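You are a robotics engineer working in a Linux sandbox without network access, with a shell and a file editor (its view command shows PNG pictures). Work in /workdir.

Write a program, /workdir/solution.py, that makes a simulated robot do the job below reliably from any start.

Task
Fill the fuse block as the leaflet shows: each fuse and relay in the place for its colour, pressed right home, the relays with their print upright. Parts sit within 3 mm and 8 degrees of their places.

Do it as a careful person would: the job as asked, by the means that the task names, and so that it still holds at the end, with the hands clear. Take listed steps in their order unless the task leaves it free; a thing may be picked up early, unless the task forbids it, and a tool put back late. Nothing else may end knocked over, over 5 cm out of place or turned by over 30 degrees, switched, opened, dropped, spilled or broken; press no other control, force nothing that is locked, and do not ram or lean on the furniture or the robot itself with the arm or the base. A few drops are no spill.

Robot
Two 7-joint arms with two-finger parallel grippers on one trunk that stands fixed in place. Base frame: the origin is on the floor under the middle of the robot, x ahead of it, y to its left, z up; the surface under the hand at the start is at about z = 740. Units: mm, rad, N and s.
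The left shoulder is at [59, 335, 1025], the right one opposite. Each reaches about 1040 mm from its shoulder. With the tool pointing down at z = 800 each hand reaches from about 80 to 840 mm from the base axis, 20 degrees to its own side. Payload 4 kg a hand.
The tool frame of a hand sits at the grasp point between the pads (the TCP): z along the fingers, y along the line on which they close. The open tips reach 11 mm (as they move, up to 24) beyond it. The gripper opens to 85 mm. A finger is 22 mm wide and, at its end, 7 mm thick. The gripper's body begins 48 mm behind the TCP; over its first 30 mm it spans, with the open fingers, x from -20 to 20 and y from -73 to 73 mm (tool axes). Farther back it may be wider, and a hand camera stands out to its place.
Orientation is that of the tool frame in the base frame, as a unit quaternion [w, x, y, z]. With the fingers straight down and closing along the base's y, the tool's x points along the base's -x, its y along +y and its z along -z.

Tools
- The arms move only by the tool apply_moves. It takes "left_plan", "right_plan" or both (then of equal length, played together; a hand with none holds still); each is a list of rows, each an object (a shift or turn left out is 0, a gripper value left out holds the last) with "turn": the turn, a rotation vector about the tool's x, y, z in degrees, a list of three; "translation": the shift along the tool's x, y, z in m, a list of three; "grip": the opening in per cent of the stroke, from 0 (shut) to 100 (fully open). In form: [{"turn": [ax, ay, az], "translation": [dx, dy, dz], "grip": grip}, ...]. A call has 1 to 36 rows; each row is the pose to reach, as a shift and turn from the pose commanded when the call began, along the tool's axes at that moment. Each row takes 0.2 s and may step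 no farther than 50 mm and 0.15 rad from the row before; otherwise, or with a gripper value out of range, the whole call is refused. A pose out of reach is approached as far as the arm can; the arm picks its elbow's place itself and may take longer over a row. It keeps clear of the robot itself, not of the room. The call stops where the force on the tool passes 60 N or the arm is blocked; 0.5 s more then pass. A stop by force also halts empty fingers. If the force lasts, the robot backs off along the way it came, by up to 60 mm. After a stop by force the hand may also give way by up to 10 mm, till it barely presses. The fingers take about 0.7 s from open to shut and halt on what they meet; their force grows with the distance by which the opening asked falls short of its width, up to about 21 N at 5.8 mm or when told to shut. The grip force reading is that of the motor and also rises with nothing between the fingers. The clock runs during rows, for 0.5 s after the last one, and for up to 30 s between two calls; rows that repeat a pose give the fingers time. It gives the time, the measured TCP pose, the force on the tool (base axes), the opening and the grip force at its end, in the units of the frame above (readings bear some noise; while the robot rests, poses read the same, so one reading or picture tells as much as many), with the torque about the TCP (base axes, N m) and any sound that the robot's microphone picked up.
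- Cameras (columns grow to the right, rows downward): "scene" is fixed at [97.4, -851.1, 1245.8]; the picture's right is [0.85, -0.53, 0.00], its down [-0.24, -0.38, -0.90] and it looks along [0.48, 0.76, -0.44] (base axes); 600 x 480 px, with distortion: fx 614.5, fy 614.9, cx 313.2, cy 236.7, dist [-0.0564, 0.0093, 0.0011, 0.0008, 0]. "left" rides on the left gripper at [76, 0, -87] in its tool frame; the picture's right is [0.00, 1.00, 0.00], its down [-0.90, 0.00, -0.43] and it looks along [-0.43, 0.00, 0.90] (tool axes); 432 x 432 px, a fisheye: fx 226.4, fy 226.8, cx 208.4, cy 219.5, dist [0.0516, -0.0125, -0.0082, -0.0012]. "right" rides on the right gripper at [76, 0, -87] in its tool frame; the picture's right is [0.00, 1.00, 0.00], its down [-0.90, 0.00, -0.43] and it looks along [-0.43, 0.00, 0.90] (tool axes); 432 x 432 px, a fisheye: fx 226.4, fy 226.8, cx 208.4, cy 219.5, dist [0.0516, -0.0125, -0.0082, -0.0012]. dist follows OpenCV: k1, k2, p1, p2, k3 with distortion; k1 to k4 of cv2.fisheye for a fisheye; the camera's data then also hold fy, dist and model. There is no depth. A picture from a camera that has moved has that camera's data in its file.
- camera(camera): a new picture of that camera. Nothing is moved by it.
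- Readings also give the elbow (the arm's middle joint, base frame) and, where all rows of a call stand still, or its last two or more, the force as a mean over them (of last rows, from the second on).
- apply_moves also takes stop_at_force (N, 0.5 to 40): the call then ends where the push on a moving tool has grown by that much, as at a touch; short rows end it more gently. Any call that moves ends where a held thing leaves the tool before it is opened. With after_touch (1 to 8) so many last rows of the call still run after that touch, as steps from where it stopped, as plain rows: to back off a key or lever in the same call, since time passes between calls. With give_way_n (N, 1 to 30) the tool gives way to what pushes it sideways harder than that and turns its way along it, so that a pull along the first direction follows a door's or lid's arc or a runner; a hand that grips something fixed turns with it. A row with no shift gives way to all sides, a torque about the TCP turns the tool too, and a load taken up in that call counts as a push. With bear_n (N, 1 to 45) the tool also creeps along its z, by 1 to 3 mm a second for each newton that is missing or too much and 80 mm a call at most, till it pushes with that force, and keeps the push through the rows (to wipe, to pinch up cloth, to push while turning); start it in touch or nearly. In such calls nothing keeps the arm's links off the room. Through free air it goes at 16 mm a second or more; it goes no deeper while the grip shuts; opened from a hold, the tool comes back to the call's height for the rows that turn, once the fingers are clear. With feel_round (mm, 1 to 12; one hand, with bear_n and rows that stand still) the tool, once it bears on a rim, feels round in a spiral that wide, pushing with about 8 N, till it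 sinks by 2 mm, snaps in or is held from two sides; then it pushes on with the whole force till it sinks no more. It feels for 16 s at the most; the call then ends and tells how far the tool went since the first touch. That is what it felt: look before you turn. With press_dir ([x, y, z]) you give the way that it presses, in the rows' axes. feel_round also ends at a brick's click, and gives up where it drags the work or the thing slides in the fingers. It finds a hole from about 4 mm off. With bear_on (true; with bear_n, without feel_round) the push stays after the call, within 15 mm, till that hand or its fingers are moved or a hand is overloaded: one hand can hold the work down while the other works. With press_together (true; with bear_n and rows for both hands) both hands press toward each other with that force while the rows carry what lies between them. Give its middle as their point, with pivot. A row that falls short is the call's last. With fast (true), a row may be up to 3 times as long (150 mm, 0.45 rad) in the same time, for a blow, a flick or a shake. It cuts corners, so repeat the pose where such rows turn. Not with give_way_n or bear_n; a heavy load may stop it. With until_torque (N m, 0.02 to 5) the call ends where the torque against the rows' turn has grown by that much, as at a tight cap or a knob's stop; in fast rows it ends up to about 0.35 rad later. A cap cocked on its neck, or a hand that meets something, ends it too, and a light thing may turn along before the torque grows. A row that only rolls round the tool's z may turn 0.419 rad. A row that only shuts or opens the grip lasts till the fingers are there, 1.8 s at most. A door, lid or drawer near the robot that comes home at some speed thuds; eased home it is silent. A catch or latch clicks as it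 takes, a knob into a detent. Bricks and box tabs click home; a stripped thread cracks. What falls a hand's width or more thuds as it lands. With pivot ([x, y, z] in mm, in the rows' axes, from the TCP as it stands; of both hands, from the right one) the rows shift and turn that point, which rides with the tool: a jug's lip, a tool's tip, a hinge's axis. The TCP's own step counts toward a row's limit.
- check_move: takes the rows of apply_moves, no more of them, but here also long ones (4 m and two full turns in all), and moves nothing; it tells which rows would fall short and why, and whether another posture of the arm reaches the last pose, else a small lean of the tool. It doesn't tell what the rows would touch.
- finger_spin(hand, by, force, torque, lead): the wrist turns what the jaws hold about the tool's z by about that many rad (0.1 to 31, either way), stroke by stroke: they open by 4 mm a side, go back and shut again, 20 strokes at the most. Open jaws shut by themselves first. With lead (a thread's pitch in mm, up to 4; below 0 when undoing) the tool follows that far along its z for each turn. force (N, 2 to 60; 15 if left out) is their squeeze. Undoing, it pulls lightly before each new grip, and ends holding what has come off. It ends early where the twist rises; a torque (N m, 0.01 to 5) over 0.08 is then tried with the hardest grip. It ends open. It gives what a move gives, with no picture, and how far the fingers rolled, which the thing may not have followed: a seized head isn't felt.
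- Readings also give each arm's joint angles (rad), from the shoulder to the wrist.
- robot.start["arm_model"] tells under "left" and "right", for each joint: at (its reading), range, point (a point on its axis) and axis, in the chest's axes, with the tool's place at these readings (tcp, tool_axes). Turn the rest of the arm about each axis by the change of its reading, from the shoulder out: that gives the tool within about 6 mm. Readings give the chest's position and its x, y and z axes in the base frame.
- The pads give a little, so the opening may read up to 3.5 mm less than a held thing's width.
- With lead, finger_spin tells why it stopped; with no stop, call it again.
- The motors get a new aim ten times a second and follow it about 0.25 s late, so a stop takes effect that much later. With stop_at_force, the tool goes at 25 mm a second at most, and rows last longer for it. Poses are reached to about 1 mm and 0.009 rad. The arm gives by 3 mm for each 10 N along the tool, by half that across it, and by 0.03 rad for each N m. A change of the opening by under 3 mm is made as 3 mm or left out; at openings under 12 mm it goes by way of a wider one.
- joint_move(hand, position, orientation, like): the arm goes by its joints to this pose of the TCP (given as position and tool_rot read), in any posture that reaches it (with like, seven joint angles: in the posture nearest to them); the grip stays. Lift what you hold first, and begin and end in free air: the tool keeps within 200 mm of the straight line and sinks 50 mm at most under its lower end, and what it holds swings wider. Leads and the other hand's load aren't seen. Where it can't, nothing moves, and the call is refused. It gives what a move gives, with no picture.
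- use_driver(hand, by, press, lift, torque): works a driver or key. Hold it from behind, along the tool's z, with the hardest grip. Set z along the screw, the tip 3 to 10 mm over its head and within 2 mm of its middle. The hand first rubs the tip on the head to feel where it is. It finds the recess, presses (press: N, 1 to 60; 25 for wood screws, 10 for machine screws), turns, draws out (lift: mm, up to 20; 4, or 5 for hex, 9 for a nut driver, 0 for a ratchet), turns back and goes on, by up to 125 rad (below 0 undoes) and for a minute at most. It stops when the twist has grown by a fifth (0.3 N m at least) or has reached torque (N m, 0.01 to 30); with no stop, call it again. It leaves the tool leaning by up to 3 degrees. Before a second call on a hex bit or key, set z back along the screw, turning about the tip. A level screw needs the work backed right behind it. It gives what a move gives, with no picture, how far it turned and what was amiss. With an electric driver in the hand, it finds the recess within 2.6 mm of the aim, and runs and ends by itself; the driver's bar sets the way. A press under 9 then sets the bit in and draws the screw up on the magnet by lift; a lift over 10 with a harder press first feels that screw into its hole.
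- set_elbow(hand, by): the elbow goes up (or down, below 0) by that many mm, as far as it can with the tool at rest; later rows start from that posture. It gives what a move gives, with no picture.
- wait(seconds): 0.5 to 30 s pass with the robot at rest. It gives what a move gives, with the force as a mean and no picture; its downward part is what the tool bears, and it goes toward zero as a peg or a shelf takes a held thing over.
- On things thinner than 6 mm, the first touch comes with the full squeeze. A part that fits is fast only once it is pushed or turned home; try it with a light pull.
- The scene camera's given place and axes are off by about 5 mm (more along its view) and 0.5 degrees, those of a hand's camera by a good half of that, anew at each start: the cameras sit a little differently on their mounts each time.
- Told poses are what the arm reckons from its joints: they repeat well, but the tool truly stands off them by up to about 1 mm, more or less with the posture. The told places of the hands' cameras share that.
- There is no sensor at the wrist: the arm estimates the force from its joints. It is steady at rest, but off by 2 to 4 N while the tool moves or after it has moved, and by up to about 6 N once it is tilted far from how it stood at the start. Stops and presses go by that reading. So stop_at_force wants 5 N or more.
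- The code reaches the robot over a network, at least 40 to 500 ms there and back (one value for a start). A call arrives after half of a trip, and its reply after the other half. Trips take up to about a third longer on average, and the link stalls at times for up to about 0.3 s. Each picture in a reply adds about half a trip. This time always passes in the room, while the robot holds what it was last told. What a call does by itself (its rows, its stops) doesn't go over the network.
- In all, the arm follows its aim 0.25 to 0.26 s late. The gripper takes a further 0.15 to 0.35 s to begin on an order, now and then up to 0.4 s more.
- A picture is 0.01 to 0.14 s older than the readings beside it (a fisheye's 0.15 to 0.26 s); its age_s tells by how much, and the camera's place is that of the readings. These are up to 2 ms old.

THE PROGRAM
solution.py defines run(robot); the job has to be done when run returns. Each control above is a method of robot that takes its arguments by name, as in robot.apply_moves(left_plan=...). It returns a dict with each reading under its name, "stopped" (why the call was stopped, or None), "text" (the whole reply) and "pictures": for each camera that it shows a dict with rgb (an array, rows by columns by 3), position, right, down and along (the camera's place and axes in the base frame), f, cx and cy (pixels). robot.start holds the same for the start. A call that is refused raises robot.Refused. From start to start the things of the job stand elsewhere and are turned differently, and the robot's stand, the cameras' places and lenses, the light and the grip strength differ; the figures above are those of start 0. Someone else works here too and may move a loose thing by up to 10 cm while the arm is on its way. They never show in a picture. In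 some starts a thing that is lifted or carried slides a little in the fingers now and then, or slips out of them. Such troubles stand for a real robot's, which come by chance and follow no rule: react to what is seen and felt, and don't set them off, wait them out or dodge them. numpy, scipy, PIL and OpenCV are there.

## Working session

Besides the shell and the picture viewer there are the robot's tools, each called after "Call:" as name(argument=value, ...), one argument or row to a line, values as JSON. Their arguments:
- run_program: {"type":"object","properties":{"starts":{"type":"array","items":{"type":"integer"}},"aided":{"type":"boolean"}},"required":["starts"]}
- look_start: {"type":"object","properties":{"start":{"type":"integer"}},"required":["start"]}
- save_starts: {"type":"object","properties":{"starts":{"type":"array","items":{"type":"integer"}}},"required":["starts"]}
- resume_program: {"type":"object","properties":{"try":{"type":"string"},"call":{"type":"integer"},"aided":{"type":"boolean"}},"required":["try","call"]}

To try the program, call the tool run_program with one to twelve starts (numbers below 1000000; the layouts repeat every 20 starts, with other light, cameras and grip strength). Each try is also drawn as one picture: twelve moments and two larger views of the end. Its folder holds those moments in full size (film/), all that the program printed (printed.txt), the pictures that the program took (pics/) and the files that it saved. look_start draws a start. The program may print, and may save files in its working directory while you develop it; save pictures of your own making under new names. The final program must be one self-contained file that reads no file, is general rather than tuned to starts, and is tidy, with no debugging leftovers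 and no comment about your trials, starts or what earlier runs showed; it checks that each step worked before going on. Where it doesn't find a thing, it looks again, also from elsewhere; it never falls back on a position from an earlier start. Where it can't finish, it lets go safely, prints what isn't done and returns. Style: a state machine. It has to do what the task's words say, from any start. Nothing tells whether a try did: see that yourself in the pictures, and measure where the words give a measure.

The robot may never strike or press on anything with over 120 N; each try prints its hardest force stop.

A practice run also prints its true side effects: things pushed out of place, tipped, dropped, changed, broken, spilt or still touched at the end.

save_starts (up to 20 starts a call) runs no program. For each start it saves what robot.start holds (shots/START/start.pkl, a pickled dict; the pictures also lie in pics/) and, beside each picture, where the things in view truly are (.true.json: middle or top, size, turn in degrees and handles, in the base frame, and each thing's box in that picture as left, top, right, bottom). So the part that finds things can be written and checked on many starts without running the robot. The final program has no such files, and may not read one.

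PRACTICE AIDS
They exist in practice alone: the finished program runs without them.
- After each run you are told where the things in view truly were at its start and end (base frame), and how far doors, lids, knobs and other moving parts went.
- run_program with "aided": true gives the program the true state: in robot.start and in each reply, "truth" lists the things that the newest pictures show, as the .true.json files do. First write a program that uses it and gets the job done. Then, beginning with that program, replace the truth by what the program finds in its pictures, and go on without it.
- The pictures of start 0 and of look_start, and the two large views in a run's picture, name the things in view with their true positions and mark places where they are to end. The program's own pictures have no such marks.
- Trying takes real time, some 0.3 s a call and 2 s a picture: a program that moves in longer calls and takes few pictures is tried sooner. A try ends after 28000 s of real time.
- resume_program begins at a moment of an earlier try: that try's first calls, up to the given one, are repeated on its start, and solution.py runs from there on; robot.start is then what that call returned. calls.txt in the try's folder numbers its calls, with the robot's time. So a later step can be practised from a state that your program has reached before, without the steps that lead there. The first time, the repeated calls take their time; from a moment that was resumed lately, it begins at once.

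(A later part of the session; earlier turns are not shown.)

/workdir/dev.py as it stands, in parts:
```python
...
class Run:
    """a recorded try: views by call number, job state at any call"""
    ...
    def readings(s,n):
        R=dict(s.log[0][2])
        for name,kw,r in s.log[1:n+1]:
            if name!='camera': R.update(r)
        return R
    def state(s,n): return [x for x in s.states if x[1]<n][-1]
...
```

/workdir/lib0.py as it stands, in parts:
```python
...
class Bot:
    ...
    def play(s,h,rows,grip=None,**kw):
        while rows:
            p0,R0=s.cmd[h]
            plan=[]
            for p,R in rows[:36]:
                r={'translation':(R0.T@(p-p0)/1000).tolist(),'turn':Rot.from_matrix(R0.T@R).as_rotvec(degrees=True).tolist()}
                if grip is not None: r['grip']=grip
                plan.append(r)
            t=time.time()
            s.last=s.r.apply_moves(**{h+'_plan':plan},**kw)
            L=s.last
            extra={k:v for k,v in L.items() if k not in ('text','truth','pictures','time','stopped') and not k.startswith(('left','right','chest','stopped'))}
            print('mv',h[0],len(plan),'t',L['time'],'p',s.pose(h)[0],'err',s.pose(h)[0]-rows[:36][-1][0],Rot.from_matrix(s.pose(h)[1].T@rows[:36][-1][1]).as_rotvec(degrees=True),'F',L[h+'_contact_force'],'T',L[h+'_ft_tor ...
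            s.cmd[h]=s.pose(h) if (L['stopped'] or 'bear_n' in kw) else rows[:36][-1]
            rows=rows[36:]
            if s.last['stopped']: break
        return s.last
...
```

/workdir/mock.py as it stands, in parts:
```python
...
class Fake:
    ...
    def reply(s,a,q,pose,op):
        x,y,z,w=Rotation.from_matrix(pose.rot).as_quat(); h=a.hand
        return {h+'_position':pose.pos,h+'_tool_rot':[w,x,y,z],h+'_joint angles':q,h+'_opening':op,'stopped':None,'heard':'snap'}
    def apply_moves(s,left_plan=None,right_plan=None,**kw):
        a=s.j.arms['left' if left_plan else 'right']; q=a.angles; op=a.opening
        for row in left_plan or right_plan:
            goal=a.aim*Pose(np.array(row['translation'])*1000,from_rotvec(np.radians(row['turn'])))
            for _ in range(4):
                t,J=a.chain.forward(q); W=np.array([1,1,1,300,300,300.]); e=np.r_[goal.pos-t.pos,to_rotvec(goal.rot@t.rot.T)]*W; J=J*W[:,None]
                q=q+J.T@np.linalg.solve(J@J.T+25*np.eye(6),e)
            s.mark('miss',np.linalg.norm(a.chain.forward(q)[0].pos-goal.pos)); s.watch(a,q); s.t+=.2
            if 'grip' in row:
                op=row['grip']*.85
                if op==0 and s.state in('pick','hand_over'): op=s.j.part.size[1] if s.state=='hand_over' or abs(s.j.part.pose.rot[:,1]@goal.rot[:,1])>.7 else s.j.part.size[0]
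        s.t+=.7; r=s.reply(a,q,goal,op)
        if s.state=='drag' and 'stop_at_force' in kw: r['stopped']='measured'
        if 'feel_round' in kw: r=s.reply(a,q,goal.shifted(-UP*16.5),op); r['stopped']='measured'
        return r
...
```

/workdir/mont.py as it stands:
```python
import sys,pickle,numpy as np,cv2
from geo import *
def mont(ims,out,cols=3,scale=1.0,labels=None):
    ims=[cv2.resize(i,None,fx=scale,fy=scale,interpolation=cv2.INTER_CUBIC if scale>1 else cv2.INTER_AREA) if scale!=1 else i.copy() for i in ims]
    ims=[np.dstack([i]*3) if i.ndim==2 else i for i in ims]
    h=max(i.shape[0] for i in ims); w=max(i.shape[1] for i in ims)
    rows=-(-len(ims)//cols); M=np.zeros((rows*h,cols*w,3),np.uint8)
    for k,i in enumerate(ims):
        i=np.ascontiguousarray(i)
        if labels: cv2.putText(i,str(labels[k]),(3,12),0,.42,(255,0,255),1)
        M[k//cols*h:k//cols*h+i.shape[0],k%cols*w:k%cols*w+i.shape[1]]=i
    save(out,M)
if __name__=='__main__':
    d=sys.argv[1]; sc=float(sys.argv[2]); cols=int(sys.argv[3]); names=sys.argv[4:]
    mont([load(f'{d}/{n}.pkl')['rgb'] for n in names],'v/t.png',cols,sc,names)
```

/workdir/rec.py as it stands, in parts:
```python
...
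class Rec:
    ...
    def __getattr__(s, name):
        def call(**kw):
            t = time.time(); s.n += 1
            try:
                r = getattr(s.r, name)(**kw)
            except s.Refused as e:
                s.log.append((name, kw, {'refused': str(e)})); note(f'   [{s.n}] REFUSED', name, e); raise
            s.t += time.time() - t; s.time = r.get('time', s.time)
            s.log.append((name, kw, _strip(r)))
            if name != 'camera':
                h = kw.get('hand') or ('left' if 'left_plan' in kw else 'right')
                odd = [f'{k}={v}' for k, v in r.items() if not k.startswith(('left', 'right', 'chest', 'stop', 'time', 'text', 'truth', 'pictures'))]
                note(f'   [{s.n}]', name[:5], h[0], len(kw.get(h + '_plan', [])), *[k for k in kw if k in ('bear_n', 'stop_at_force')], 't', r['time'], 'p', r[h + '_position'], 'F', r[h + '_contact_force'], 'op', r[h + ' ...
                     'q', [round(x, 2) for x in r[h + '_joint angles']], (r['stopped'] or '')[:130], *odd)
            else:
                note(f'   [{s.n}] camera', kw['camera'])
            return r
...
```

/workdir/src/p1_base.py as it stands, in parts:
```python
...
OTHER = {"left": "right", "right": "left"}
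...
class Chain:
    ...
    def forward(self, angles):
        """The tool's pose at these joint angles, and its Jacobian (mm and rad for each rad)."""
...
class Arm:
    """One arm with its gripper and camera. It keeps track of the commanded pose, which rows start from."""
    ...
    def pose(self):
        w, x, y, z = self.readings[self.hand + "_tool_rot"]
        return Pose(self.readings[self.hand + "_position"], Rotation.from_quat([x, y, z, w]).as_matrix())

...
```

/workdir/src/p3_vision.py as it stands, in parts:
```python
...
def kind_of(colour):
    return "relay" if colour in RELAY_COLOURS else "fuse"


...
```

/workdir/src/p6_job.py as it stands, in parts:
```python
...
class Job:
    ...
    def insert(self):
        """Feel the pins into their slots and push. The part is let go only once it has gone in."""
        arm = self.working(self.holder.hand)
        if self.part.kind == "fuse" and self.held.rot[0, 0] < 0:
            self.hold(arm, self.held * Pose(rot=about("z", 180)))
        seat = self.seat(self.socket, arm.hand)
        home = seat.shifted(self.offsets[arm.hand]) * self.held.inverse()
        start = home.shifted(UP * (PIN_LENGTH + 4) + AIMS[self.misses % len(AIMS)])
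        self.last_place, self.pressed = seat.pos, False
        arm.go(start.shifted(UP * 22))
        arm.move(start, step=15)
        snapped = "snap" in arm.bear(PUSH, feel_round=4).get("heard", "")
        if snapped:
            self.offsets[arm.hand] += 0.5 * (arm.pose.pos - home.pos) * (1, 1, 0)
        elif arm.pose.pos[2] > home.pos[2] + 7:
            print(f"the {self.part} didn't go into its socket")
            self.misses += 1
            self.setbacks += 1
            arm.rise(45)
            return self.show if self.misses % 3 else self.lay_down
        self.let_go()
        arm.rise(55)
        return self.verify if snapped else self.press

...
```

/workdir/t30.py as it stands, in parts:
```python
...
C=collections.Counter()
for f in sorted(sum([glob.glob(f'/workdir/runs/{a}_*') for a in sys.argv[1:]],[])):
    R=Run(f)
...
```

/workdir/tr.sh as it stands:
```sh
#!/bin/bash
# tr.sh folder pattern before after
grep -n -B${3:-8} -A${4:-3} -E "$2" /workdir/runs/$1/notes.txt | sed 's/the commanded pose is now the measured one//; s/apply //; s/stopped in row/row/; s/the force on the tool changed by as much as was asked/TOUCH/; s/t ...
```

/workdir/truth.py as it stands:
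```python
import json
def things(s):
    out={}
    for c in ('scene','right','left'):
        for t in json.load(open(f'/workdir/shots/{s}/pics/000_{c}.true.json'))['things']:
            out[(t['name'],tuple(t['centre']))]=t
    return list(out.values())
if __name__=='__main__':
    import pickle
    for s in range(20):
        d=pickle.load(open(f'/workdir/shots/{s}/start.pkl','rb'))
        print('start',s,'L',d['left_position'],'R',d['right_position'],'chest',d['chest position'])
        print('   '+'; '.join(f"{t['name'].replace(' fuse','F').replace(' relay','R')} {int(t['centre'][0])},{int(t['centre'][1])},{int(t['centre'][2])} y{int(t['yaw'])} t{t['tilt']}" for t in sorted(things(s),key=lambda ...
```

```bash
cd /workdir && cat > t34.py <<'E'
from dev import *
for f in sorted(sum([glob.glob(f'/workdir/runs/{a}_*') for a in sys.argv[1:]],[])):
    R=Run(f)
    for n,(name,kw,r) in enumerate(R.log):
        if 'feel_round' in kw:
            st=R.state(n); col=st[2]['part'][1]
            if kind_of(col)!='relay': continue
            h='left' if 'left_plan' in kw else 'right'; went=[v for k,v in r.items() if 'went' in k]
            prev=R.log[n-1][2]
            print(f[-8:],n,h,col,st[2]['socket'],went,round(r['time']-prev['time'],1),'F',r[h+'_contact_force'],'T',r[h+'_ft_torque'],'d',np.subtract(r[h+'_position'],prev[h+'_position']),r.get('heard'),np.round(st[2]['held'][2][:,2]*57), 'q7',r[h+'_joint angles'][6])
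            if 'snap' not in r.get('heard',''): print(r.get('text'))
E
python3 t34.py 014 015 | cut -c1-260
```

```text
4_start0 136 right grey 6 [[-2.0, 1.0, -11.2]] 4.9 F [0.1, 0.2, 0.6] T [-0.05, -0.14, 0.03] d [ -1.6   0.9 -11.2] snap [-0. -0. 57.] q7 -0.218
4_start0 198 right grey 12 [[-0.5, 0.3, -10.3]] 3.4 F [0.3, 0.8, 2.9] T [-0.1, -0.12, 0.05] d [ -1.    0.4 -14.7] snap [-0.  0. 57.] q7 -0.049
4_start0 252 right white 13 [[-2.1, 0.8, -11.0]] 5.0 F [-0.5, 0.1, 0.9] T [-0.13, 0.0, 0.12] d [ -1.3   1.1 -14.4] snap [-0. -0. 57.] q7 -0.176
4_start0 299 left white 5 [[0.2, 0.1, -7.6]] 4.0 F [0.4, -0.9, 0.3] T [0.01, 0.0, 0.2] d [  1.2  -0.5 -15.7] snap [ 0.  0. 57.] q7 2.283
_start19 113 right grey 6 [[-0.3, -0.3, -10.2]] 3.9 F [0.6, -1.0, -0.3] T [-0.06, -0.08, 0.17] d [  0.3  -0.3 -16.6] snap [ 0. -0. 57.] q7 -0.592
_start19 186 left grey 12 [[0.5, -0.5, -3.4]] 17.7 F [-6.6, 10.4, 10.5] T [0.38, 0.54, 0.0] d [  1.5  -0.6 -11.6] None [-0.  0. 57.] q7 2.519
None
_start19 223 right white 5 [[0.1, 0.1, -7.7]] 3.9 F [0.4, 0.3, 1.7] T [0.02, 0.2, 0.27] d [  0.2  -0.5 -14.9] snap [ 0. -0. 57.] q7 -0.272
_start19 259 left white 13 [[-0.1, 0.2, -7.7]] 4.5 F [1.6, 0.3, 0.4] T [-0.1, 0.43, 0.24] d [  0.4   0.2 -16.9] snap [ 0.  0. 57.] q7 2.471
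4_start2 111 right grey 6 [[-0.2, -1.9, -11.0]] 5.2 F [-1.5, 0.3, 1.5] T [0.04, -0.34, 0.05] d [  0.4  -1.5 -16.2] snap [ 0.  0. 57.] q7 1.117
4_start2 158 left grey 12 [[-1.7, 1.5, -11.0]] 5.5 F [1.0, -1.9, -0.2] T [0.34, 0.0, -0.08] d [ -1.2   1.3 -14.9] snap [ 0.  0. 57.] q7 2.424
4_start2 240 right white 5 [[0.4, -1.3, -11.0]] 4.8 F [-1.8, 1.7, 0.0] T [-0.15, -0.47, 0.08] d [  0.8  -1.1 -15.9] snap [-0.  0. 57.] q7 2.594
4_start2 274 left white 13 [[-0.8, 0.2, -10.2]] 5.2 F [0.0, -0.7, -0.3] T [0.04, -0.02, 0.11] d [ -0.1   0.3 -11.8] snap [-0.  0. 57.] q7 2.377
4_start3 121 left grey 6 [[-0.2, 0.3, -10.1]] 4.0 F [0.0, -0.5, 2.0] T [0.02, -0.19, 0.2] d [ -0.4   0.  -13.5] snap [ 0. -0. 57.] q7 2.269
4_start3 157 left grey 12 [[-0.2, 0.0, -10.0]] 4.0 F [-0.9, -0.1, 2.2] T [0.02, -0.23, 0.17] d [ -0.1   0.2 -13.3] snap [ 0. -0. 57.] q7 2.379
4_start3 211 right white 13 [[-4.1, -1.9, -10.9]] 7.8 F [-1.8, -0.3, 0.6] T [0.11, -0.36, 0.04] d [ -3.1  -1.7 -13.7] snap [ 0.  0. 57.] q7 -0.307
4_start3 258 left white 5 [[-0.9, 0.7, -10.5]] 4.1 F [0.9, -0.8, 1.6] T [0.16, 0.0, 0.13] d [ -1.1   0.6 -15.2] snap [ 0. -0. 57.] q7 2.3
4_start4 144 right grey 6 [[-1.6, 0.6, -10.8]] 9.8 F [1.4, -0.3, 0.5] T [0.0, 0.06, 0.0] d [ -1.4   0.6 -15.3] snap [-0.  0. 57.] q7 -0.204
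4_start4 205 right grey 12 [[-2.0, 0.0, -11.0]] 5.6 F [1.0, 0.2, 1.6] T [0.05, 0.24, -0.09] d [ -1.4   0.2 -14. ] snap [-0. -0. 57.] q7 -0.264
4_start4 259 right white 5 [[-1.7, -0.4, -10.8]] 7.7 F [1.6, 1.9, 0.6] T [-0.17, 0.05, -0.05] d [ -1.8  -0.5 -14.7] snap [-0. -0. 57.] q7 -0.298
4_start4 311 right white 13 [[-1.6, -0.7, -10.7]] 7.8 F [1.1, 1.6, 1.1] T [-0.14, 0.03, 0.09] d [ -1.2  -0.8 -15.4] snap [ 0. -0. 57.] q7 -0.164
4_start6 114 right grey 6 [[-1.9, -1.0, -10.9]] 5.5 F [0.8, 0.6, 0.6] T [0.1, -0.09, 0.14] d [ -0.8  -0.4 -17.6] snap [ 0.  0. 57.] q7 -0.476
4_start6 166 left grey 12 [[-0.2, 0.0, -7.8]] 4.4 F [0.3, 1.2, -1.1] T [-0.03, 0.12, 0.08] d [ -1.    0.  -17.6] snap [-0.  0. 57.] q7 2.374
4_start6 204 left white 5 [[0.1, -0.1, -7.5]] 4.2 F [-0.4, 1.5, -1.6] T [0.01, 0.0, 0.16] d [ -0.2  -0.1 -16.6] snap [-0. -0. 57.] q7 2.332
4_start6 251 left white 13 [[-0.7, 0.8, -10.6]] 4.4 F [-2.0, 2.4, 0.8] T [-0.33, -0.14, 0.01] d [ -0.5   0.4 -16.4] snap [ 0. -0. 57.] q7 2.334
4_start7 122 left grey 6 [[8.2, 14.1, 0.0]] 8.2 F [-1.6, 0.9, 10.0] T [0.59, -0.26, 0.07] d [ 8.7 13.9 -2.6] None [-0. -0. 57.] q7 2.428
None
4_start7 139 left grey 6 [[1.2, 0.0, -11.0]] 3.2 F [-0.9, 0.1, 2.0] T [0.13, -0.18, 0.06] d [  1.6  -0.6 -14. ] snap [-1. -0. 57.] q7 2.508
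4_start7 177 left grey 12 [[-0.1, -0.1, -7.7]] 4.0 F [-1.5, 0.5, 1.8] T [0.11, -0.35, 0.09] d [  1.6  -0.6 -14. ] snap [-1. -0. 57.] q7 2.534
4_start7 216 left white 5 [[-0.1, -0.1, -7.5]] 4.0 F [-0.4, 0.3, 1.7] T [0.05, -0.18, 0.22] d [  0.2   0.1 -16.1] snap [-0. -0. 57.] q7 2.436
4_start7 265 left white 13 [[0.1, 0.0, -7.5]] 4.1 F [-2.6, 0.9, 1.3] T [0.03, -0.44, 0.11] d [  0.7   0.2 -16.3] snap [-0.  0. 57.] q7 2.489
4_start8 137 right grey 6 [[1.7, -1.1, -11.0]] 4.4 F [-1.0, -0.3, 0.5] T [0.1, -0.09, 0.31] d [  1.3  -0.5 -16.4] snap [ 0. -0. 57.] q7 -0.19
4_start8 202 right grey 12 [[0.1, 0.1, -7.6]] 4.0 F [-1.9, 0.2, 0.6] T [-0.01, -0.17, 0.3] d [  1.2  -0.1 -15.6] snap [ 0. -0. 57.] q7 -0.272
4_start8 229 right white 5 [[-0.6, -0.7, -10.3]] 3.7 F [-1.6, -0.1, 0.6] T [0.22, -0.18, 0.23] d [ -0.1  -0.6 -15.8] snap [ 0.  0. 57.] q7 -0.3
4_start8 277 right white 13 [[0.0, 0.2, -7.3]] 4.1 F [-0.9, -0.7, 0.3] T [0.23, 0.01, 0.23] d [  0.7   0.5 -17.3] snap [ 0. -0. 57.] q7 -0.178
5_start1 592 left grey 6 [[0.0, 0.1, -7.9]] 3.9 F [0.1, -0.3, 2.4] T [0.06, -0.09, 0.07] d [  0.1   0.3 -15. ] snap [-0. -0. 57.] q7 2.334
5_start1 639 left grey 12 [[0.1, -0.1, -7.8]] 4.4 F [1.5, 0.6, 3.3] T [-0.17, 0.06, 0.09] d [ -0.1  -0.1 -15.3] snap [-0.  0. 57.] q7 2.438
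5_start1 677 left white 5 [[0.5, -0.6, -3.4]] 17.5 F [-5.1, 7.7, 10.5] T [0.32, 0.41, -0.1] d [  0.4  -0.5 -11.4] None [ 0.  0. 57.] q7 2.374
time: 1204.5
left_position: [500.8, -76.2, 810.8]
left_tool_rot: [-0.003, -0.006, 1.0, 0.006]
left_contact_force: [-5.1, 7.7, 10.5]
left_mean force: [-1.47, 0.9, 9.29]
left_ft_torque: [0.32, 0.41, -0.1]
left_opening: 28.1
left_finger_force: 31.5
left_joint angles: [0.738, 0.916, -0.016, 1.192, 0.019, 1.045, 2.374]
left_elbow: [311.2, 109.0, 1281.0]
right_position: [399.1, -429.5, 884.2]
right_tool_rot: [-0.183, 0.684, -0.682, -0.183]
right_contact_force: [-0.3, -0.7, -0.7]
right_mean force: [-0.19, -0.71, -0.72]
right_ft_torque: [0.12, -0.03, -0.15]
right_opening: 36.8
right_finger_force: 0.1
right_joint angles: [-0.44, 0.543, 0.295, 1.885, -0.585, 1.182, -0.497]
right_elbow: [255.9, -427.9, 1384.2]
left joints allow a turn about the tool's z of: [1.222, -6.109]
the left tool went since the first touch: [0.5, -0.6, -3.4]
chest position: [-0.2, 0.0, 1024.8]
chest axes: [[1.0, 0.0, 0.0003], [0.0, 1.0, -0.0002], [-0.0003, 0.0002, 1.0]]
5_start1 721 left white 13 [[0.1, 0.6, -8.1]] 3.9 F [0.1, 1.2, 2.2] T [-0.25, -0.08, 0.0] d [  0.4   0.  -14.3] snap [ 0. -0. 57.] q7 2.379
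_start10 469 right grey 6 [[0.4, 0.1, -7.9]] 4.0 F [-0.9, -0.7, -0.6] T [-0.19, -0.21, 0.07] d [  1.5   0.2 -15.7] snap [ 0.  0. 57.] q7 -0.298
_start10 523 right grey 12 [[-0.2, 0.0, -7.9]] 3.9 F [0.0, 0.1, 0.6] T [-0.29, -0.01, 0.09] d [ -0.7  -0.3 -16.5] snap [ 0.  0. 57.] q7 -0.351
_start10 552 right white 13 [[-0.1, 0.2, -7.5]] 3.9 F [-0.2, 0.3, -0.7] T [-0.22, -0.02, 0.11] d [ -0.7   0.4 -16.6] snap [-0.  0. 57.] q7 -0.269
_start10 598 left white 5 [[-2.3, 1.0, -10.9]] 5.7 F [0.1, 1.0, 2.9] T [0.01, -0.29, 0.12] d [ -0.9   0.1 -17.9] snap [ 0. -0. 57.] q7 2.4
_start11 524 left grey 6 [[-0.6, 0.3, -10.5]] 3.9 F [-0.1, 0.1, 1.6] T [-0.36, -0.14, -0.02] d [ -0.3   0.4 -14.9] snap [ 0. -0. 57.] q7 2.327
_start11 573 left grey 12 [[0.0, 0.0, -7.5]] 4.0 F [-1.5, -0.2, 0.9] T [-0.16, -0.27, -0.03] d [  0.4   0.7 -16.6] snap [-0.  0. 57.] q7 2.442
_start11 611 left white 5 [[0.1, 0.0, -7.9]] 3.7 F [0.5, -0.7, 0.6] T [-0.2, 0.01, -0.01] d [ -0.3  -0.1 -15. ] snap [-0. -0. 57.] q7 2.4
_start11 660 left white 13 [[-1.7, 0.5, -10.9]] 5.5 F [0.1, -1.1, 2.1] T [-0.08, -0.04, 0.0] d [ -0.9  -0.1 -15.8] snap [-0.  0. 57.] q7 2.412
_start13 526 left grey 6 [[-0.2, 0.2, -10.2]] 4.1 F [0.4, 0.8, 2.5] T [-0.11, 0.27, 0.06] d [  0.    0.  -15.1] snap [-0. -0. 57.] q7 2.47
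_start13 564 left grey 12 [[0.0, 0.0, -7.7]] 4.1 F [0.0, -0.2, 1.5] T [-0.06, 0.01, 0.22] d [  0.2  -0.5 -15.7] snap [ 0.  0. 57.] q7 2.62
_start13 613 left white 5 [[0.1, 0.0, -7.9]] 4.2 F [-1.4, -0.1, 1.0] T [-0.03, -0.26, 0.21] d [  0.3  -0.4 -16.9] snap [-0.  0. 57.] q7 2.546
_start13 662 left white 13 [[0.1, -0.2, -7.7]] 4.1 F [0.4, 0.1, 1.5] T [-0.1, -0.1, 0.15] d [  0.   -0.1 -15.3] snap [-0.  0. 57.] q7 2.543
_start16 543 right grey 6 [[0.2, 0.1, -6.9]] 4.4 F [0.2, -0.6, 1.4] T [0.11, 0.09, 0.29] d [  1.   -0.5 -16.2] snap [ 0.  0. 57.] q7 2.728
_start16 596 right grey 12 [[0.1, 0.1, -7.5]] 4.1 F [0.5, -0.7, 0.2] T [0.23, 0.25, 0.34] d [ -0.3   0.4 -15.4] snap [ 0. -0. 57.] q7 -0.356
_start16 625 right white 13 [[0.2, 0.0, -7.6]] 4.7 F [1.0, 0.5, 1.5] T [-0.06, 0.16, 0.24] d [  1.    0.1 -16.8] snap [-0. -0. 57.] q7 -0.265
_start16 661 left white 5 [[0.1, -0.1, -7.6]] 4.3 F [0.7, -2.0, 1.5] T [0.16, -0.23, 0.05] d [  0.2  -0.1 -16.2] snap [-0. -0. 57.] q7 2.402
5_start5 519 left grey 6 [[0.1, 0.1, -7.5]] 4.1 F [1.4, -1.9, 3.2] T [0.07, 0.02, 0.07] d [  1.6  -0.6 -15.4] snap [ 0.  0. 57.] q7 2.264
5_start5 558 left grey 12 [[0.1, 0.1, -7.7]] 4.1 F [1.8, -1.8, 0.8] T [0.0, 0.21, -0.06] d [  1.3   0.  -17.3] snap [ 0. -0. 57.] q7 2.395
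5_start5 589 right white 5 [[-0.1, 0.0, -7.2]] 3.9 F [1.1, -0.4, 1.6] T [0.21, -0.15, -0.02] d [  0.9  -0.3 -14. ] snap [-0. -0. 57.] q7 -0.583
5_start5 625 left white 13 [[0.5, -0.7, -3.5]] 17.7 F [-8.3, 10.4, 12.3] T [0.25, 0.45, -0.02] d [  1.1  -1.4 -12.9] None [ 0.  0. 57.] q7 2.325
time: 1184.8
left_position: [511.9, -130.3, 809.5]
left_tool_rot: [-0.005, -0.008, 1.0, 0.009]
left_contact_force: [-8.3, 10.4, 12.3]
left_mean force: [-0.52, -1.12, 9.07]
left_ft_torque: [0.25, 0.45, -0.02]
left_opening: 28.0
left_finger_force: 35.7
left_joint angles: [0.791, 1.033, -0.01, 0.934, 0.014, 1.194, 2.325]
left_elbow: [317.9, 77.1, 1240.1]
right_position: [350.5, -428.8, 884.6]
right_tool_rot: [-0.182, 0.683, -0.683, -0.182]
right_contact_force: [-1.3, 1.2, 1.9]
right_mean force: [-1.29, 1.19, 1.85]
right_ft_torque: [-0.1, -0.41, -0.08]
right_opening: 36.8
right_finger_force: 0.1
right_joint angles: [-0.443, 0.487, 0.379, 2.012, -0.576, 1.159, -0.389]
right_elbow: [237.0, -420.0, 1396.0]
left joints allow a turn about the tool's z of: [1.047, -5.76]
the left tool went since the first touch: [0.5, -0.7, -3.5]
chest position: [-0.4, 0.3, 1024.8]
chest axes: [[1.0, 0.0, 0.0004], [0.0, 1.0, -0.0003], [-0.0004, 0.0003, 1.0]]
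5_start5 673 right white 13 [[0.3, 0.8, -8.0]] 3.7 F [-0.4, 1.1, 1.1] T [-0.32, -0.25, 0.24] d [  1.3   0.2 -14.5] snap [-1.  0. 57.] q7 -0.436
```

```bash
cd /workdir && for s in 1 11 16; do ./tr.sh 015_start$s "slipped" 7 0 250 | sed 's/ F \[[^]]*\]//'; done;  ./tr.sh 015_start16 "shut to" 7 0 250 | sed 's/ F \[[^]]*\]//'; ./tr.sh 015_start13 "REFUSED" 7 12 250 | sed 's/ F \[[^]]*\]//'
```

```text
203-   [175] l 10 stop_at_force t 301.1 p [383.4, 192.8, 764.7] op 41.2 q [0.3, 0.62, -0.13, 2.17, 0.22, 0.36, 2.61] 
204-   [176] l 1 t 302.4 p [383.4, 192.9, 764.7] op 29.2 q [0.3, 0.62, -0.13, 2.17, 0.22, 0.36, 2.61] 
205-   [177] l 4 t 303.8 p [383.7, 193.2, 810.1] op 29.2 q [0.25, 0.51, -0.2, 2.14, 0.19, 0.51, 2.63] 
206-hand_over t303.8 n177 green s0 at [389.3 192.8 744.4] pins [-10.   1.  -1.] sc 2.53 held [-5.9  0.  20.3] [57. -0.  3.]
207-   [178] l 2 t 304.8 p [383.3, 193.3, 838.1] op 29.2 q [0.25, 0.44, -0.2, 2.11, 0.14, 0.6, 2.68] 
208-   [179] joint l 0 t 310.9 p [399.0, 94.5, 842.4] op 29.2 q [0.39, 0.51, 0.0, 1.99, -0.47, 0.66, 0.83] 
209-   [180] joint l 0 t 317.5 p [414.6, -4.0, 840.4] op 0.0 q [0.5, 0.59, 0.04, 1.98, -0.98, 0.59, -1.14] stopped (left hand): the held thing left the tool; 
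210:TROUBLE the part has slipped out of the fingers
--
282-   [239] r 10 stop_at_force t 428.2 p [427.6, -15.5, 764.8] op 41.5 q [0.7, 0.78, 0.0, 1.72, 0.0, 0.65, 0.12] 
283-   [240] r 1 t 430.0 p [427.6, -15.5, 765.1] op 29.2 q [0.7, 0.78, 0.0, 1.72, 0.0, 0.65, 0.12] 
284-   [241] r 4 t 431.4 p [427.4, -15.5, 809.6] op 29.2 q [0.7, 0.69, -0.0, 1.69, 0.0, 0.76, 0.12] 
285-hand_over t431.4 n241 green s10 at [431.8 -14.9 744.4] pins [ 7.  7. -1.] sc 2.45 held [ 3.3  0.  20.3] [57.  0.  3.]
286-   [242] r 2 t 432.4 p [427.8, -15.0, 838.2] op 29.2 q [0.7, 0.65, -0.01, 1.67, 0.0, 0.83, 0.12] 
287-   [243] joint r 0 t 435.0 p [420.8, -21.3, 844.0] op 29.2 q [0.49, 0.61, -0.01, 1.78, -0.47, 0.77, -0.48] 
288-   [244] joint r 0 t 437.1 p [411.9, -16.1, 844.2] op 0.0 q [0.54, 0.6, 0.08, 1.85, -0.65, 0.75, -0.87] stopped (right hand): the held thing left the tool; 
289:TROUBLE the part has slipped out of the fingers
417-   [347] l 10 stop_at_force t 561.0 p [500.0, 393.6, 764.2] op 41.6 q [-0.15, 0.72, -0.02, 1.86, 0.03, 0.56, 1.4] 
418-   [348] l 1 t 562.8 p [500.1, 393.4, 765.2] op 29.2 q [-0.15, 0.72, -0.02, 1.86, 0.03, 0.56, 1.4] 
419-   [349] l 4 t 564.2 p [500.2, 393.9, 810.2] op 29.2 q [-0.16, 0.63, -0.03, 1.83, 0.03, 0.68, 1.4] 
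420-hand_over t564.2 n349 red s9 at [499.2 396.6 744.4] pins [  3. -10.  -1.] sc 2.68 held [-3.  -0.  19.8] [57. -0.  3.]
421-   [350] l 2 t 565.1 p [500.0, 393.7, 837.7] op 29.2 q [-0.17, 0.58, -0.03, 1.81, 0.03, 0.75, 1.4] 
422-   [351] joint l 0 t 569.5 p [457.2, 192.5, 842.0] op 29.2 q [0.12, 0.52, 0.01, 1.99, -0.53, 0.65, 0.22] 
423-   [352] joint l 0 t 573.4 p [433.8, 44.4, 842.1] op 0.0 q [0.48, 0.59, 0.11, 1.89, -0.71, 0.72, -0.98] stopped (left hand): the held thing left the tool; 
424:TROUBLE the part has slipped out of the fingers
441-   [367] camera left
442-   [368] l 3 t 705.6 p [463.6, -14.7, 805.8] op 38.0 q [0.39, 0.73, -0.07, 1.85, -0.96, 0.53, -1.17] 
443-   [369] camera left
444-insert t705.6 n369 blue s1 at [455.7 388.6 745. ] pins [10. -1. -1.] sc 2.73 held [-0.   0.  19.5] [-0. -0. 57.]
445-   [370] l 12 t 709.5 p [448.8, 340.9, 884.8] op 38.0 q [-0.27, 0.53, 0.19, 1.89, -0.65, 1.08, -0.71] 
446-   [371] r 2 t 710.8 p [463.3, -85.0, 840.0] op 8.7 q [-0.15, 0.84, -0.16, 2.01, -1.29, 0.92, 1.19] 
447-   [372] joint r 0 t 714.5 p [503.8, -35.1, 855.8] op 0.0 q [0.23, 0.85, -0.03, 1.4, -0.64, 1.19, 0.23] stopped (right hand): the held thing left the tool; 
448:TROUBLE the part has slipped out of the fingers
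--
589-   [488] l 10 stop_at_force t 954.5 p [462.1, -69.5, 773.4] op 40.7 q [0.77, 0.9, -0.01, 1.39, 0.01, 0.86, -0.76] 
590-   [489] l 1 t 955.9 p [462.1, -69.5, 773.7] op 28.1 q [0.77, 0.9, -0.01, 1.39, 0.01, 0.86, -0.76] 
591-   [490] l 4 t 957.5 p [461.9, -69.3, 818.8] op 28.1 q [0.77, 0.83, -0.01, 1.36, 0.0, 0.95, -0.76] 
592-hand_over t957.5 n490 grey s6 at [456.1 -69.7 754.7] pins [10. -0.  0.] sc 1.71 held [-5.9  0.  18.7] [57. -0. -0.]
593-   [491] l 2 t 958.8 p [461.9, -70.0, 846.8] op 28.1 q [0.78, 0.79, -0.01, 1.33, 0.0, 1.02, -0.76] 
594-   [492] joint l 0 t 961.1 p [462.0, -62.3, 848.3] op 28.1 q [0.59, 0.74, -0.01, 1.5, -0.41, 0.87, -1.05] 
595-   [493] joint l 0 t 963.6 p [462.6, -55.7, 846.7] op 0.0 q [0.51, 0.67, -0.02, 1.76, -0.83, 0.62, -1.4] stopped (left hand): the held thing left the tool; 
596:TROUBLE the part has slipped out of the fingers
390-   [325] camera left
391-   [326] l 3 t 630.3 p [424.6, 321.7, 815.6] op 40.7 q [0.02, 0.5, -0.0, 2.09, 0.0, 0.55, 0.07] 
392-   [327] camera left
393-   [328] l 2 t 633.2 p [424.2, 321.1, 805.3] op 40.7 q [0.02, 0.53, -0.0, 2.1, 0.0, 0.52, 0.07] 
394-pick t633.2 n328 blue s1 at [418.5 321.8 745. ] pins [10. -1. -1.] sc 1.22 pass left cost 1.2 op 41.0 h -5
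395-   [329] l 10 stop_at_force t 636.0 p [424.3, 321.6, 765.7] op 40.7 q [0.02, 0.63, -0.0, 2.13, 0.0, 0.4, 0.07] 
396-   [330] l 1 t 637.6 p [424.3, 321.6, 765.8] op 0.0 q [0.02, 0.63, -0.0, 2.13, 0.0, 0.39, 0.07] 
397:TROUBLE the fingers shut to 0.0 mm on the blue fuse
102-   [95] r 2 t 198.3 p [457.2, 237.3, 804.6] op 41.2 q [0.95, 1.17, -0.03, 0.64, 0.02, 1.33, 2.5] 
103-pick t198.3 n95 yellow s8 at [463.5 239.6 744.5] pins [-9. -3. -1.] sc 2.68 pass right cost 1.5 op 41.0 h -162
104-   [96] r 10 stop_at_force t 201.1 p [457.4, 238.0, 764.5] op 41.2 q [0.95, 1.22, -0.03, 0.67, 0.03, 1.25, 2.49] 
105-   [97] r 1 t 202.5 p [457.7, 238.1, 765.2] op 29.2 q [0.95, 1.22, -0.03, 0.67, 0.03, 1.25, 2.49] 
106-   [98] r 4 t 204.0 p [457.6, 238.0, 810.0] op 29.2 q [0.95, 1.17, -0.04, 0.63, 0.04, 1.34, 2.49] 
107-hand_over t204.0 n98 yellow s8 at [463.5 239.6 744.5] pins [-9. -3. -1.] sc 2.68 held [-6.3 -0.  20. ] [57. -0.  3.]
108-   [99] r 2 t 205.2 p [457.9, 237.9, 838.4] op 29.2 q [0.95, 1.15, -0.04, 0.59, 0.04, 1.41, 2.49] 
109:   [100] REFUSED joint_move it found no way there; nothing moved
110-TROUBLE a move of the right arm was refused: it found no way there; nothing moved
111-recover t205.2 n100 yellow s8 at [463.5 239.6 744.5] pins [-9. -3. -1.] sc 2.68 held [-6.3 -0.  20. ] [57. -0.  3.]
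112-   [101] r 1 t 206.5 p [457.7, 237.9, 837.7] op 29.2 q [0.95, 1.15, -0.04, 0.59, 0.04, 1.4, 2.49] 
113-lay_down t206.5 n101 yellow s8 at [463.5 239.6 744.5] pins [-9. -3. -1.] sc 2.68 held [-6.3 -0.  20. ] [57. -0.  3.]
114-   [102] joint r 0 t 216.9 p [464.8, 81.3, 838.0] op 29.2 q [0.79, 0.82, 0.01, 1.29, -0.01, 1.02, -0.78] 
115-   [103] r 3 t 218.3 p [464.9, 80.5, 795.0] op 29.2 q [0.79, 0.88, 0.01, 1.33, -0.01, 0.93, -0.78] 
116-   [104] r 8 stop_at_force t 220.8 p [464.7, 81.3, 765.2] op 29.2 q [0.79, 0.93, 0.01, 1.34, -0.01, 0.87, -0.78] 
117-   [105] r 1 t 222.1 p [464.6, 81.3, 765.3] op 38.0 q [0.8, 0.93, 0.01, 1.34, -0.01, 0.87, -0.78] 
118-   [106] r 3 t 223.5 p [464.8, 80.8, 815.4] op 38.0 q [0.8, 0.85, 0.01, 1.32, -0.01, 0.97, -0.78] 
119-choose t223.5 n106 
120-approach t223.5 n106 yellow s8 at [458.4  81.3 745.3] pins [10.  0. -1.] sc 2.68 pass right cost 1.3 op 41.0 h 0
121-   [107] r 6 t 225.6 p [408.7, 80.5, 822.7] op 41.2 q [0.87, 0.77, 0.01, 1.47, -0.01, 0.9, -0.85] 
```

```bash
cd /workdir && cat > t35.py <<'E'
from dev import *
for f in sorted(glob.glob('/workdir/runs/01[2-9]_*')):
    R=Run(f)
    for n,(name,kw,r) in enumerate(R.log):
        if 'refused' in r and name=='joint_move':
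            rd=R.readings(n); h=kw['hand']; a=Arm(None,h,rd); o=Arm(None,OTHER[h],rd)
            way=[a.chain.forward(q)[0] for q in np.linspace(a.angles,kw['like'],9)]
            P=np.array([w.pos for w in way]); sw=P-np.linspace(P[0],P[-1],9)
            print(f[-11:],n,h,r['refused'][:60],'\n  from',a.angles,a.pose.pos,'\n  to  ',np.array(kw['like']),np.array(kw['position']),'swing',np.linalg.norm(sw,axis=1).max().round(),'sag',(P[:,2].min()-min(P[0,2],P[-1,2])).round(),'other',o.pose.pos,o.angles,rd[OTHER[h]+'_elbow'])
E
python3 t35.py
```

```text
/012_start9 158 right it found no way there; nothing moved 
  from [-0.03  1.07 -0.15  1.88 -1.56  1.36  1.37] [487.8  10.1 901. ] 
  to   [ 0.66  1.06 -0.    0.57  0.    1.51 -0.66] [601.18  86.75 900.65] swing 113.0 sag -65.0 other [497.  419.9 899.4] [-0.13  0.48  0.12  1.74 -0.07  0.93 -1.31] [253.0, 360.0, 1397.0]
/014_start0 193 right it found no way there; nothing moved 
  from [-0.5   1.13 -0.2   2.12 -1.17  1.36  1.59] [ 387.3 -137.3  900.4] 
  to   [ 0.3   0.63 -0.    1.46  0.    1.06 -0.29] [ 558.74 -176.42  900.25] swing 131.0 sag -83.0 other [397.5 290.5 899.6] [ 0.21  0.28  0.13  2.07 -0.05  0.79 -1.62] [174.1, 311.0, 1429.0]
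014_start19 143 left it found no way there; nothing moved 
  from [-0.43  1.14 -0.25  2.15 -1.27  1.32  1.63] [388.   98.5 900.4] 
  to   [ 0.55  0.77 -0.    1.18  0.    1.19  2.59] [558.07  23.63 900.35] swing 135.0 sag -91.0 other [ 398.5 -330.3  899.2] [ 0.06  0.28  0.07  2.08 -0.02  0.79 -1.54] [174.9, -329.1, 1429.9]
014_start19 181 left it found no way there; nothing moved 
  from [-0.25  1.11 -0.02  2.15 -1.33  1.52  1.68] [388.7  98.5 900.4] 
  to   [ 0.55  0.77 -0.    1.18 -0.    1.19  2.59] [557.41  23.63 900.35] swing 143.0 sag -82.0 other [ 398.7 -330.1  898.8] [ 0.02  0.28  0.03  2.07 -0.01  0.79 -1.55] [176.0, -333.0, 1429.1]
014_start19 218 right it found no way there; nothing moved 
  from [ 0.23  1.11 -0.02  2.15 -1.8   1.58  1.7 ] [388.   61.  900.3] 
  to   [ 0.67  0.73 -0.    1.27 -0.    1.15 -0.67] [501.01  24.72 900.35] swing 176.0 sag -61.0 other [398.7 489.6 899.1] [-0.28  0.35  0.22  1.97 -0.1   0.83 -1.02] [197.0, 375.0, 1420.1]
/014_start2 192 left it found no way there; nothing moved 
  from [-0.13  1.14 -0.25  2.18 -1.59  1.34  1.74] [388.4  -2.4 899.7] 
  to   [ 0.74  0.81 -0.    1.11  0.    1.22  2.4 ] [500.6  -77.17 899.95] swing 145.0 sag -78.0 other [ 398.5 -431.4  899.4] [-0.15  0.3   0.18  2.04 -0.07  0.81 -1.2 ] [185.2, -354.0, 1425.9]
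/014_start2 196 left it found no way there; nothing moved 
  from [-0.39  1.67 -1.14  2.53 -2.81  1.13  2.51] [416.4 -20.8 900.3] 
  to   [ 0.82  0.55 -0.    1.61  0.    0.98 -0.82] [388.5  -21.05 899.95] swing 258.0 sag -60.0 other [ 398.5 -431.4  899.4] [-0.15  0.3   0.18  2.04 -0.07  0.81 -1.2 ] [185.2, -354.0, 1425.9]
/014_start6 99 right it found no way there; nothing moved 
  from [ 0.5   0.14  0.01  2.26 -0.    0.74 -1.06] [ 299.8 -202.9  900.4] 
  to   [-0.07  1.15  0.    2.33 -1.51  1.55  1.91] [338.72 -38.86 900.45] swing 163.0 sag -35.0 other [278.8 470.  874.3] [-0.43  0.18  0.17  2.34 -0.05  0.63  0.64] [126.9, 367.1, 1438.9]
/014_start7 117 left it found no way there; nothing moved 
  from [-0.24  1.13 -0.23  2.02 -1.42  1.37  1.53] [439.1  49.1 899.8] 
  to   [ 0.69  0.91 -0.    0.89 -0.    1.34  2.45] [549.98 -79.87 900.25] swing 124.0 sag -81.0 other [ 448.8 -379.4  899.2] [-0.04  0.38  0.11  1.92 -0.05  0.85 -1.39] [214.2, -342.0, 1416.1]
/014_start7 134 left it found no way there; nothing moved 
  from [-0.1   1.1  -0.03  2.02 -1.48  1.54  1.55] [439.8  49.3 900.8] 
  to   [ 0.69  0.92 -0.    0.89 -0.01  1.35  2.45] [545.53 -79.86 900.25] swing 132.0 sag -73.0 other [ 448.2 -379.9  899.1] [-0.05  0.38  0.11  1.92 -0.05  0.85 -1.39] [213.9, -342.9, 1416.0]
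/014_start7 211 left it found no way there; nothing moved 
  from [-0.24  1.13 -0.22  2.02 -1.42  1.37  1.53] [439.   49.2 900.3] 
  to   [ 0.63  0.82 -0.    1.08  0.    1.24  2.52] [550.13 -25.87 900.25] swing 130.0 sag -79.0 other [ 448.3 -379.5  899.3] [-0.04  0.38  0.12  1.92 -0.06  0.85 -1.39] [214.9, -341.0, 1416.0]
/014_start8 327 left it found no way there; nothing moved 
  from [ 0.16  0.38  0.08  1.92 -0.04  0.85 -1.63] [449.5 289.3 899. ] 
  to   [-0.13  1.1   0.    2.02 -1.44  1.57  1.55] [439.43  69.54 899.85] swing 127.0 sag -50.0 other [459.8  -2.  809.7] [ 0.67  0.75 -0.02  1.57  0.02  0.82 -0.15] [287.1, -155.9, 1332.9]
015_start13 100 right it found no way there; nothing moved 
  from [ 0.95  1.15 -0.04  0.59  0.04  1.41  2.49] [457.9 237.9 838.4] 
  to   [ 0.53  0.69 -0.    1.76 -0.88  0.59 -1.39] [463.32  65.63 840.23] swing 36.0 sag -5.0 other [379.1 570.7 874.3] [-0.62  0.43  0.05  1.92 -0.03  0.79  0.68] [202.0, 436.8, 1406.1]
```

```bash
cd /workdir && cp -r src src_015 && cat ed.py && grep -n "within_reach\|reaches(" src/*.py && cat mock.py
```

```text
def sub(f,a,b):
    s=open(f).read(); assert s.count(a)==1,(f,a,s.count(a)); open(f,'w').write(s.replace(a,b))
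def between(f,a,b,new):
    s=open(f).read(); i=s.index(a); k=s.index(b,i) if b else len(s); open(f,'w').write(s[:i]+new+s[k:]); return s[i:k]
p1,p2,p3,p4,p5,p6=['/workdir/src/'+n for n in 'p1_base.py p2_block.py p3_vision.py p4_leaflet.py p5_plan.py p6_job.py'.split()]
src/p1_base.py:248:    def within_reach(self, pose, stretch=EASY_STRETCH):
src/p1_base.py:312:    def reaches(self, pose):
src/p1_base.py:401:        return self.chain.within_reach(pose.shifted(UP * max(0, wanted - self.headroom(pose))), FULL_STRETCH)
src/p5_plan.py:81:            if arm.reaches(tool.shifted(UP * 45)):
src/p6_job.py:102:        arm.go(arm.chain.within_reach(pose, FULL_STRETCH), opening)
import dev
from dev import *
from t12 import job_of
class Fake:
    class Refused(Exception): pass
    def __init__(s,j): s.j=j; s.t=0; s.joint=0; s.worst=collections.defaultdict(lambda:-1e9); s.state=''
    def mark(s,k,v):
        if v>s.worst[k]: s.worst[k]=v; s.worst[k+'@']=s.state
    def watch(s,a,q):
        j=s.j; tool,_=a.chain.forward(q); o=j.arms[OTHER[a.hand]]
        P=tool(hand_points(round(a.opening)))
        s.mark('sheet',-float(clearance(P,[(j.sheet,SHEET_BOX)])))
        if os.environ.get('W') and clearance(P,[(j.sheet,SHEET_BOX)])<6:
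            D=box_distance(j.sheet.local(P),SHEET_BOX); print(s.state,j.grasp.use,j.block.local(tool.pos),round(heading(tool.rot[:,0])),round(a.opening),'pt',tool.local(P[D.argmin()]),j.sheet.local(P[D.argmin()]),D.min().round(1),'part',j.block.local(j.part.pose.pos))
        if s.state not in('pick','drag','insert','press','lay_down','approach'):
            Q=P if a.load is None else np.vstack([P,tool(a.load)])
            s.mark('fixed',-float(clearance(Q,j.fixed_solids()+j.loose_solids())))
        if s.state not in('hand_over','inspect'): s.mark('other',-float(min(box_distance(o.pose.local(P),b).min() for b in HAND_BOXES+finger_boxes(o.opening))))
        if a.hand=='left': s.mark('wristy',float(j.block.local(tool.pos-309*tool.rot[:,2])[1]))
        s.mark('q3',abs(q[2])); s.mark('q4',q[3]); s.mark('q6',abs(q[5])); s.mark('q7',abs(q[6]))
    def reply(s,a,q,pose,op):
        x,y,z,w=Rotation.from_matrix(pose.rot).as_quat(); h=a.hand
        return {h+'_position':pose.pos,h+'_tool_rot':[w,x,y,z],h+'_joint angles':q,h+'_opening':op,'stopped':None,'heard':'snap'}
    def apply_moves(s,left_plan=None,right_plan=None,**kw):
        a=s.j.arms['left' if left_plan else 'right']; q=a.angles; op=a.opening
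        for row in left_plan or right_plan:
            goal=a.aim*Pose(np.array(row['translation'])*1000,from_rotvec(np.radians(row['turn'])))
            for _ in range(4):
                t,J=a.chain.forward(q); W=np.array([1,1,1,300,300,300.]); e=np.r_[goal.pos-t.pos,to_rotvec(goal.rot@t.rot.T)]*W; J=J*W[:,None]
                q=q+J.T@np.linalg.solve(J@J.T+25*np.eye(6),e)
            s.mark('miss',np.linalg.norm(a.chain.forward(q)[0].pos-goal.pos)); s.watch(a,q); s.t+=.2
            if 'grip' in row:
                op=row['grip']*.85
                if op==0 and s.state in('pick','hand_over'): op=s.j.part.size[1] if s.state=='hand_over' or abs(s.j.part.pose.rot[:,1]@goal.rot[:,1])>.7 else s.j.part.size[0]
        s.t+=.7; r=s.reply(a,q,goal,op)
        if s.state=='drag' and 'stop_at_force' in kw: r['stopped']='measured'
        if 'feel_round' in kw: r=s.reply(a,q,goal.shifted(-UP*16.5),op); r['stopped']='measured'
        return r
    def joint_move(s,hand,position,orientation,like):
        a=s.j.arms[hand]; w,x,y,z=orientation
        for q in np.linspace(a.angles,like,15): s.watch(a,q)
        s.t+=1.5+np.abs(a.angles-like).max()/.35; s.joint+=1
        return s.reply(a,np.array(like),Pose(position,Rotation.from_quat([x,y,z,w]).as_matrix()),a.opening)
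dev.confirm_part=lambda p,*a:p; dev.fit_held=lambda p,t,h,s:h; dev.is_seated=lambda *a:True
rng=np.random.default_rng(0); dev.find_roll=lambda *a:90*int(rng.integers(4))
Arm.look=lambda s:None; Job.sight=lambda s,v:None; Job.sights_of_held=lambda s,*v:None
def prepared(n):
    j=job_of(n); f=Fake(j); j.blocks={h:j.block for h in HANDS}
    for a in j.arms.values(): a.robot=f; a.front,a.middle,a.table=j.block.pos[0]+45,j.block.pos[1],740
    return j,f
if __name__=='__main__':
  for n in map(int,sys.argv[1:]):
    j,f=prepared(n); st=j.choose; t0=time.time(); c=collections.Counter()
    try:
        while st:
            f.state=st.__name__; c[f.state]+=1
            if f.state=='check_all': break
            if f.state in('search','survey'): print('  ',f.state,j.part); break
            if os.environ.get('V'): print(f.state,j.part,j.part and j.block.local(j.part.pose.pos),j.part and j.part.pins,j.grasp and j.grasp[:3],j.socket)
            if sum(c.values())>200: print('LOOP',n); break
            st=st()
        j.finish()
    except Trouble as e: print('TROUBLE',f.state,e)
    print(n,'sim',round(f.t),'joint',f.joint,'cpu',round(time.time()-t0),' '.join(f"{k}={v:.1f}@{f.worst[k+'@'][:4]}" for k,v in list(f.worst.items()) if k[-1]!='@'),flush=True)
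```

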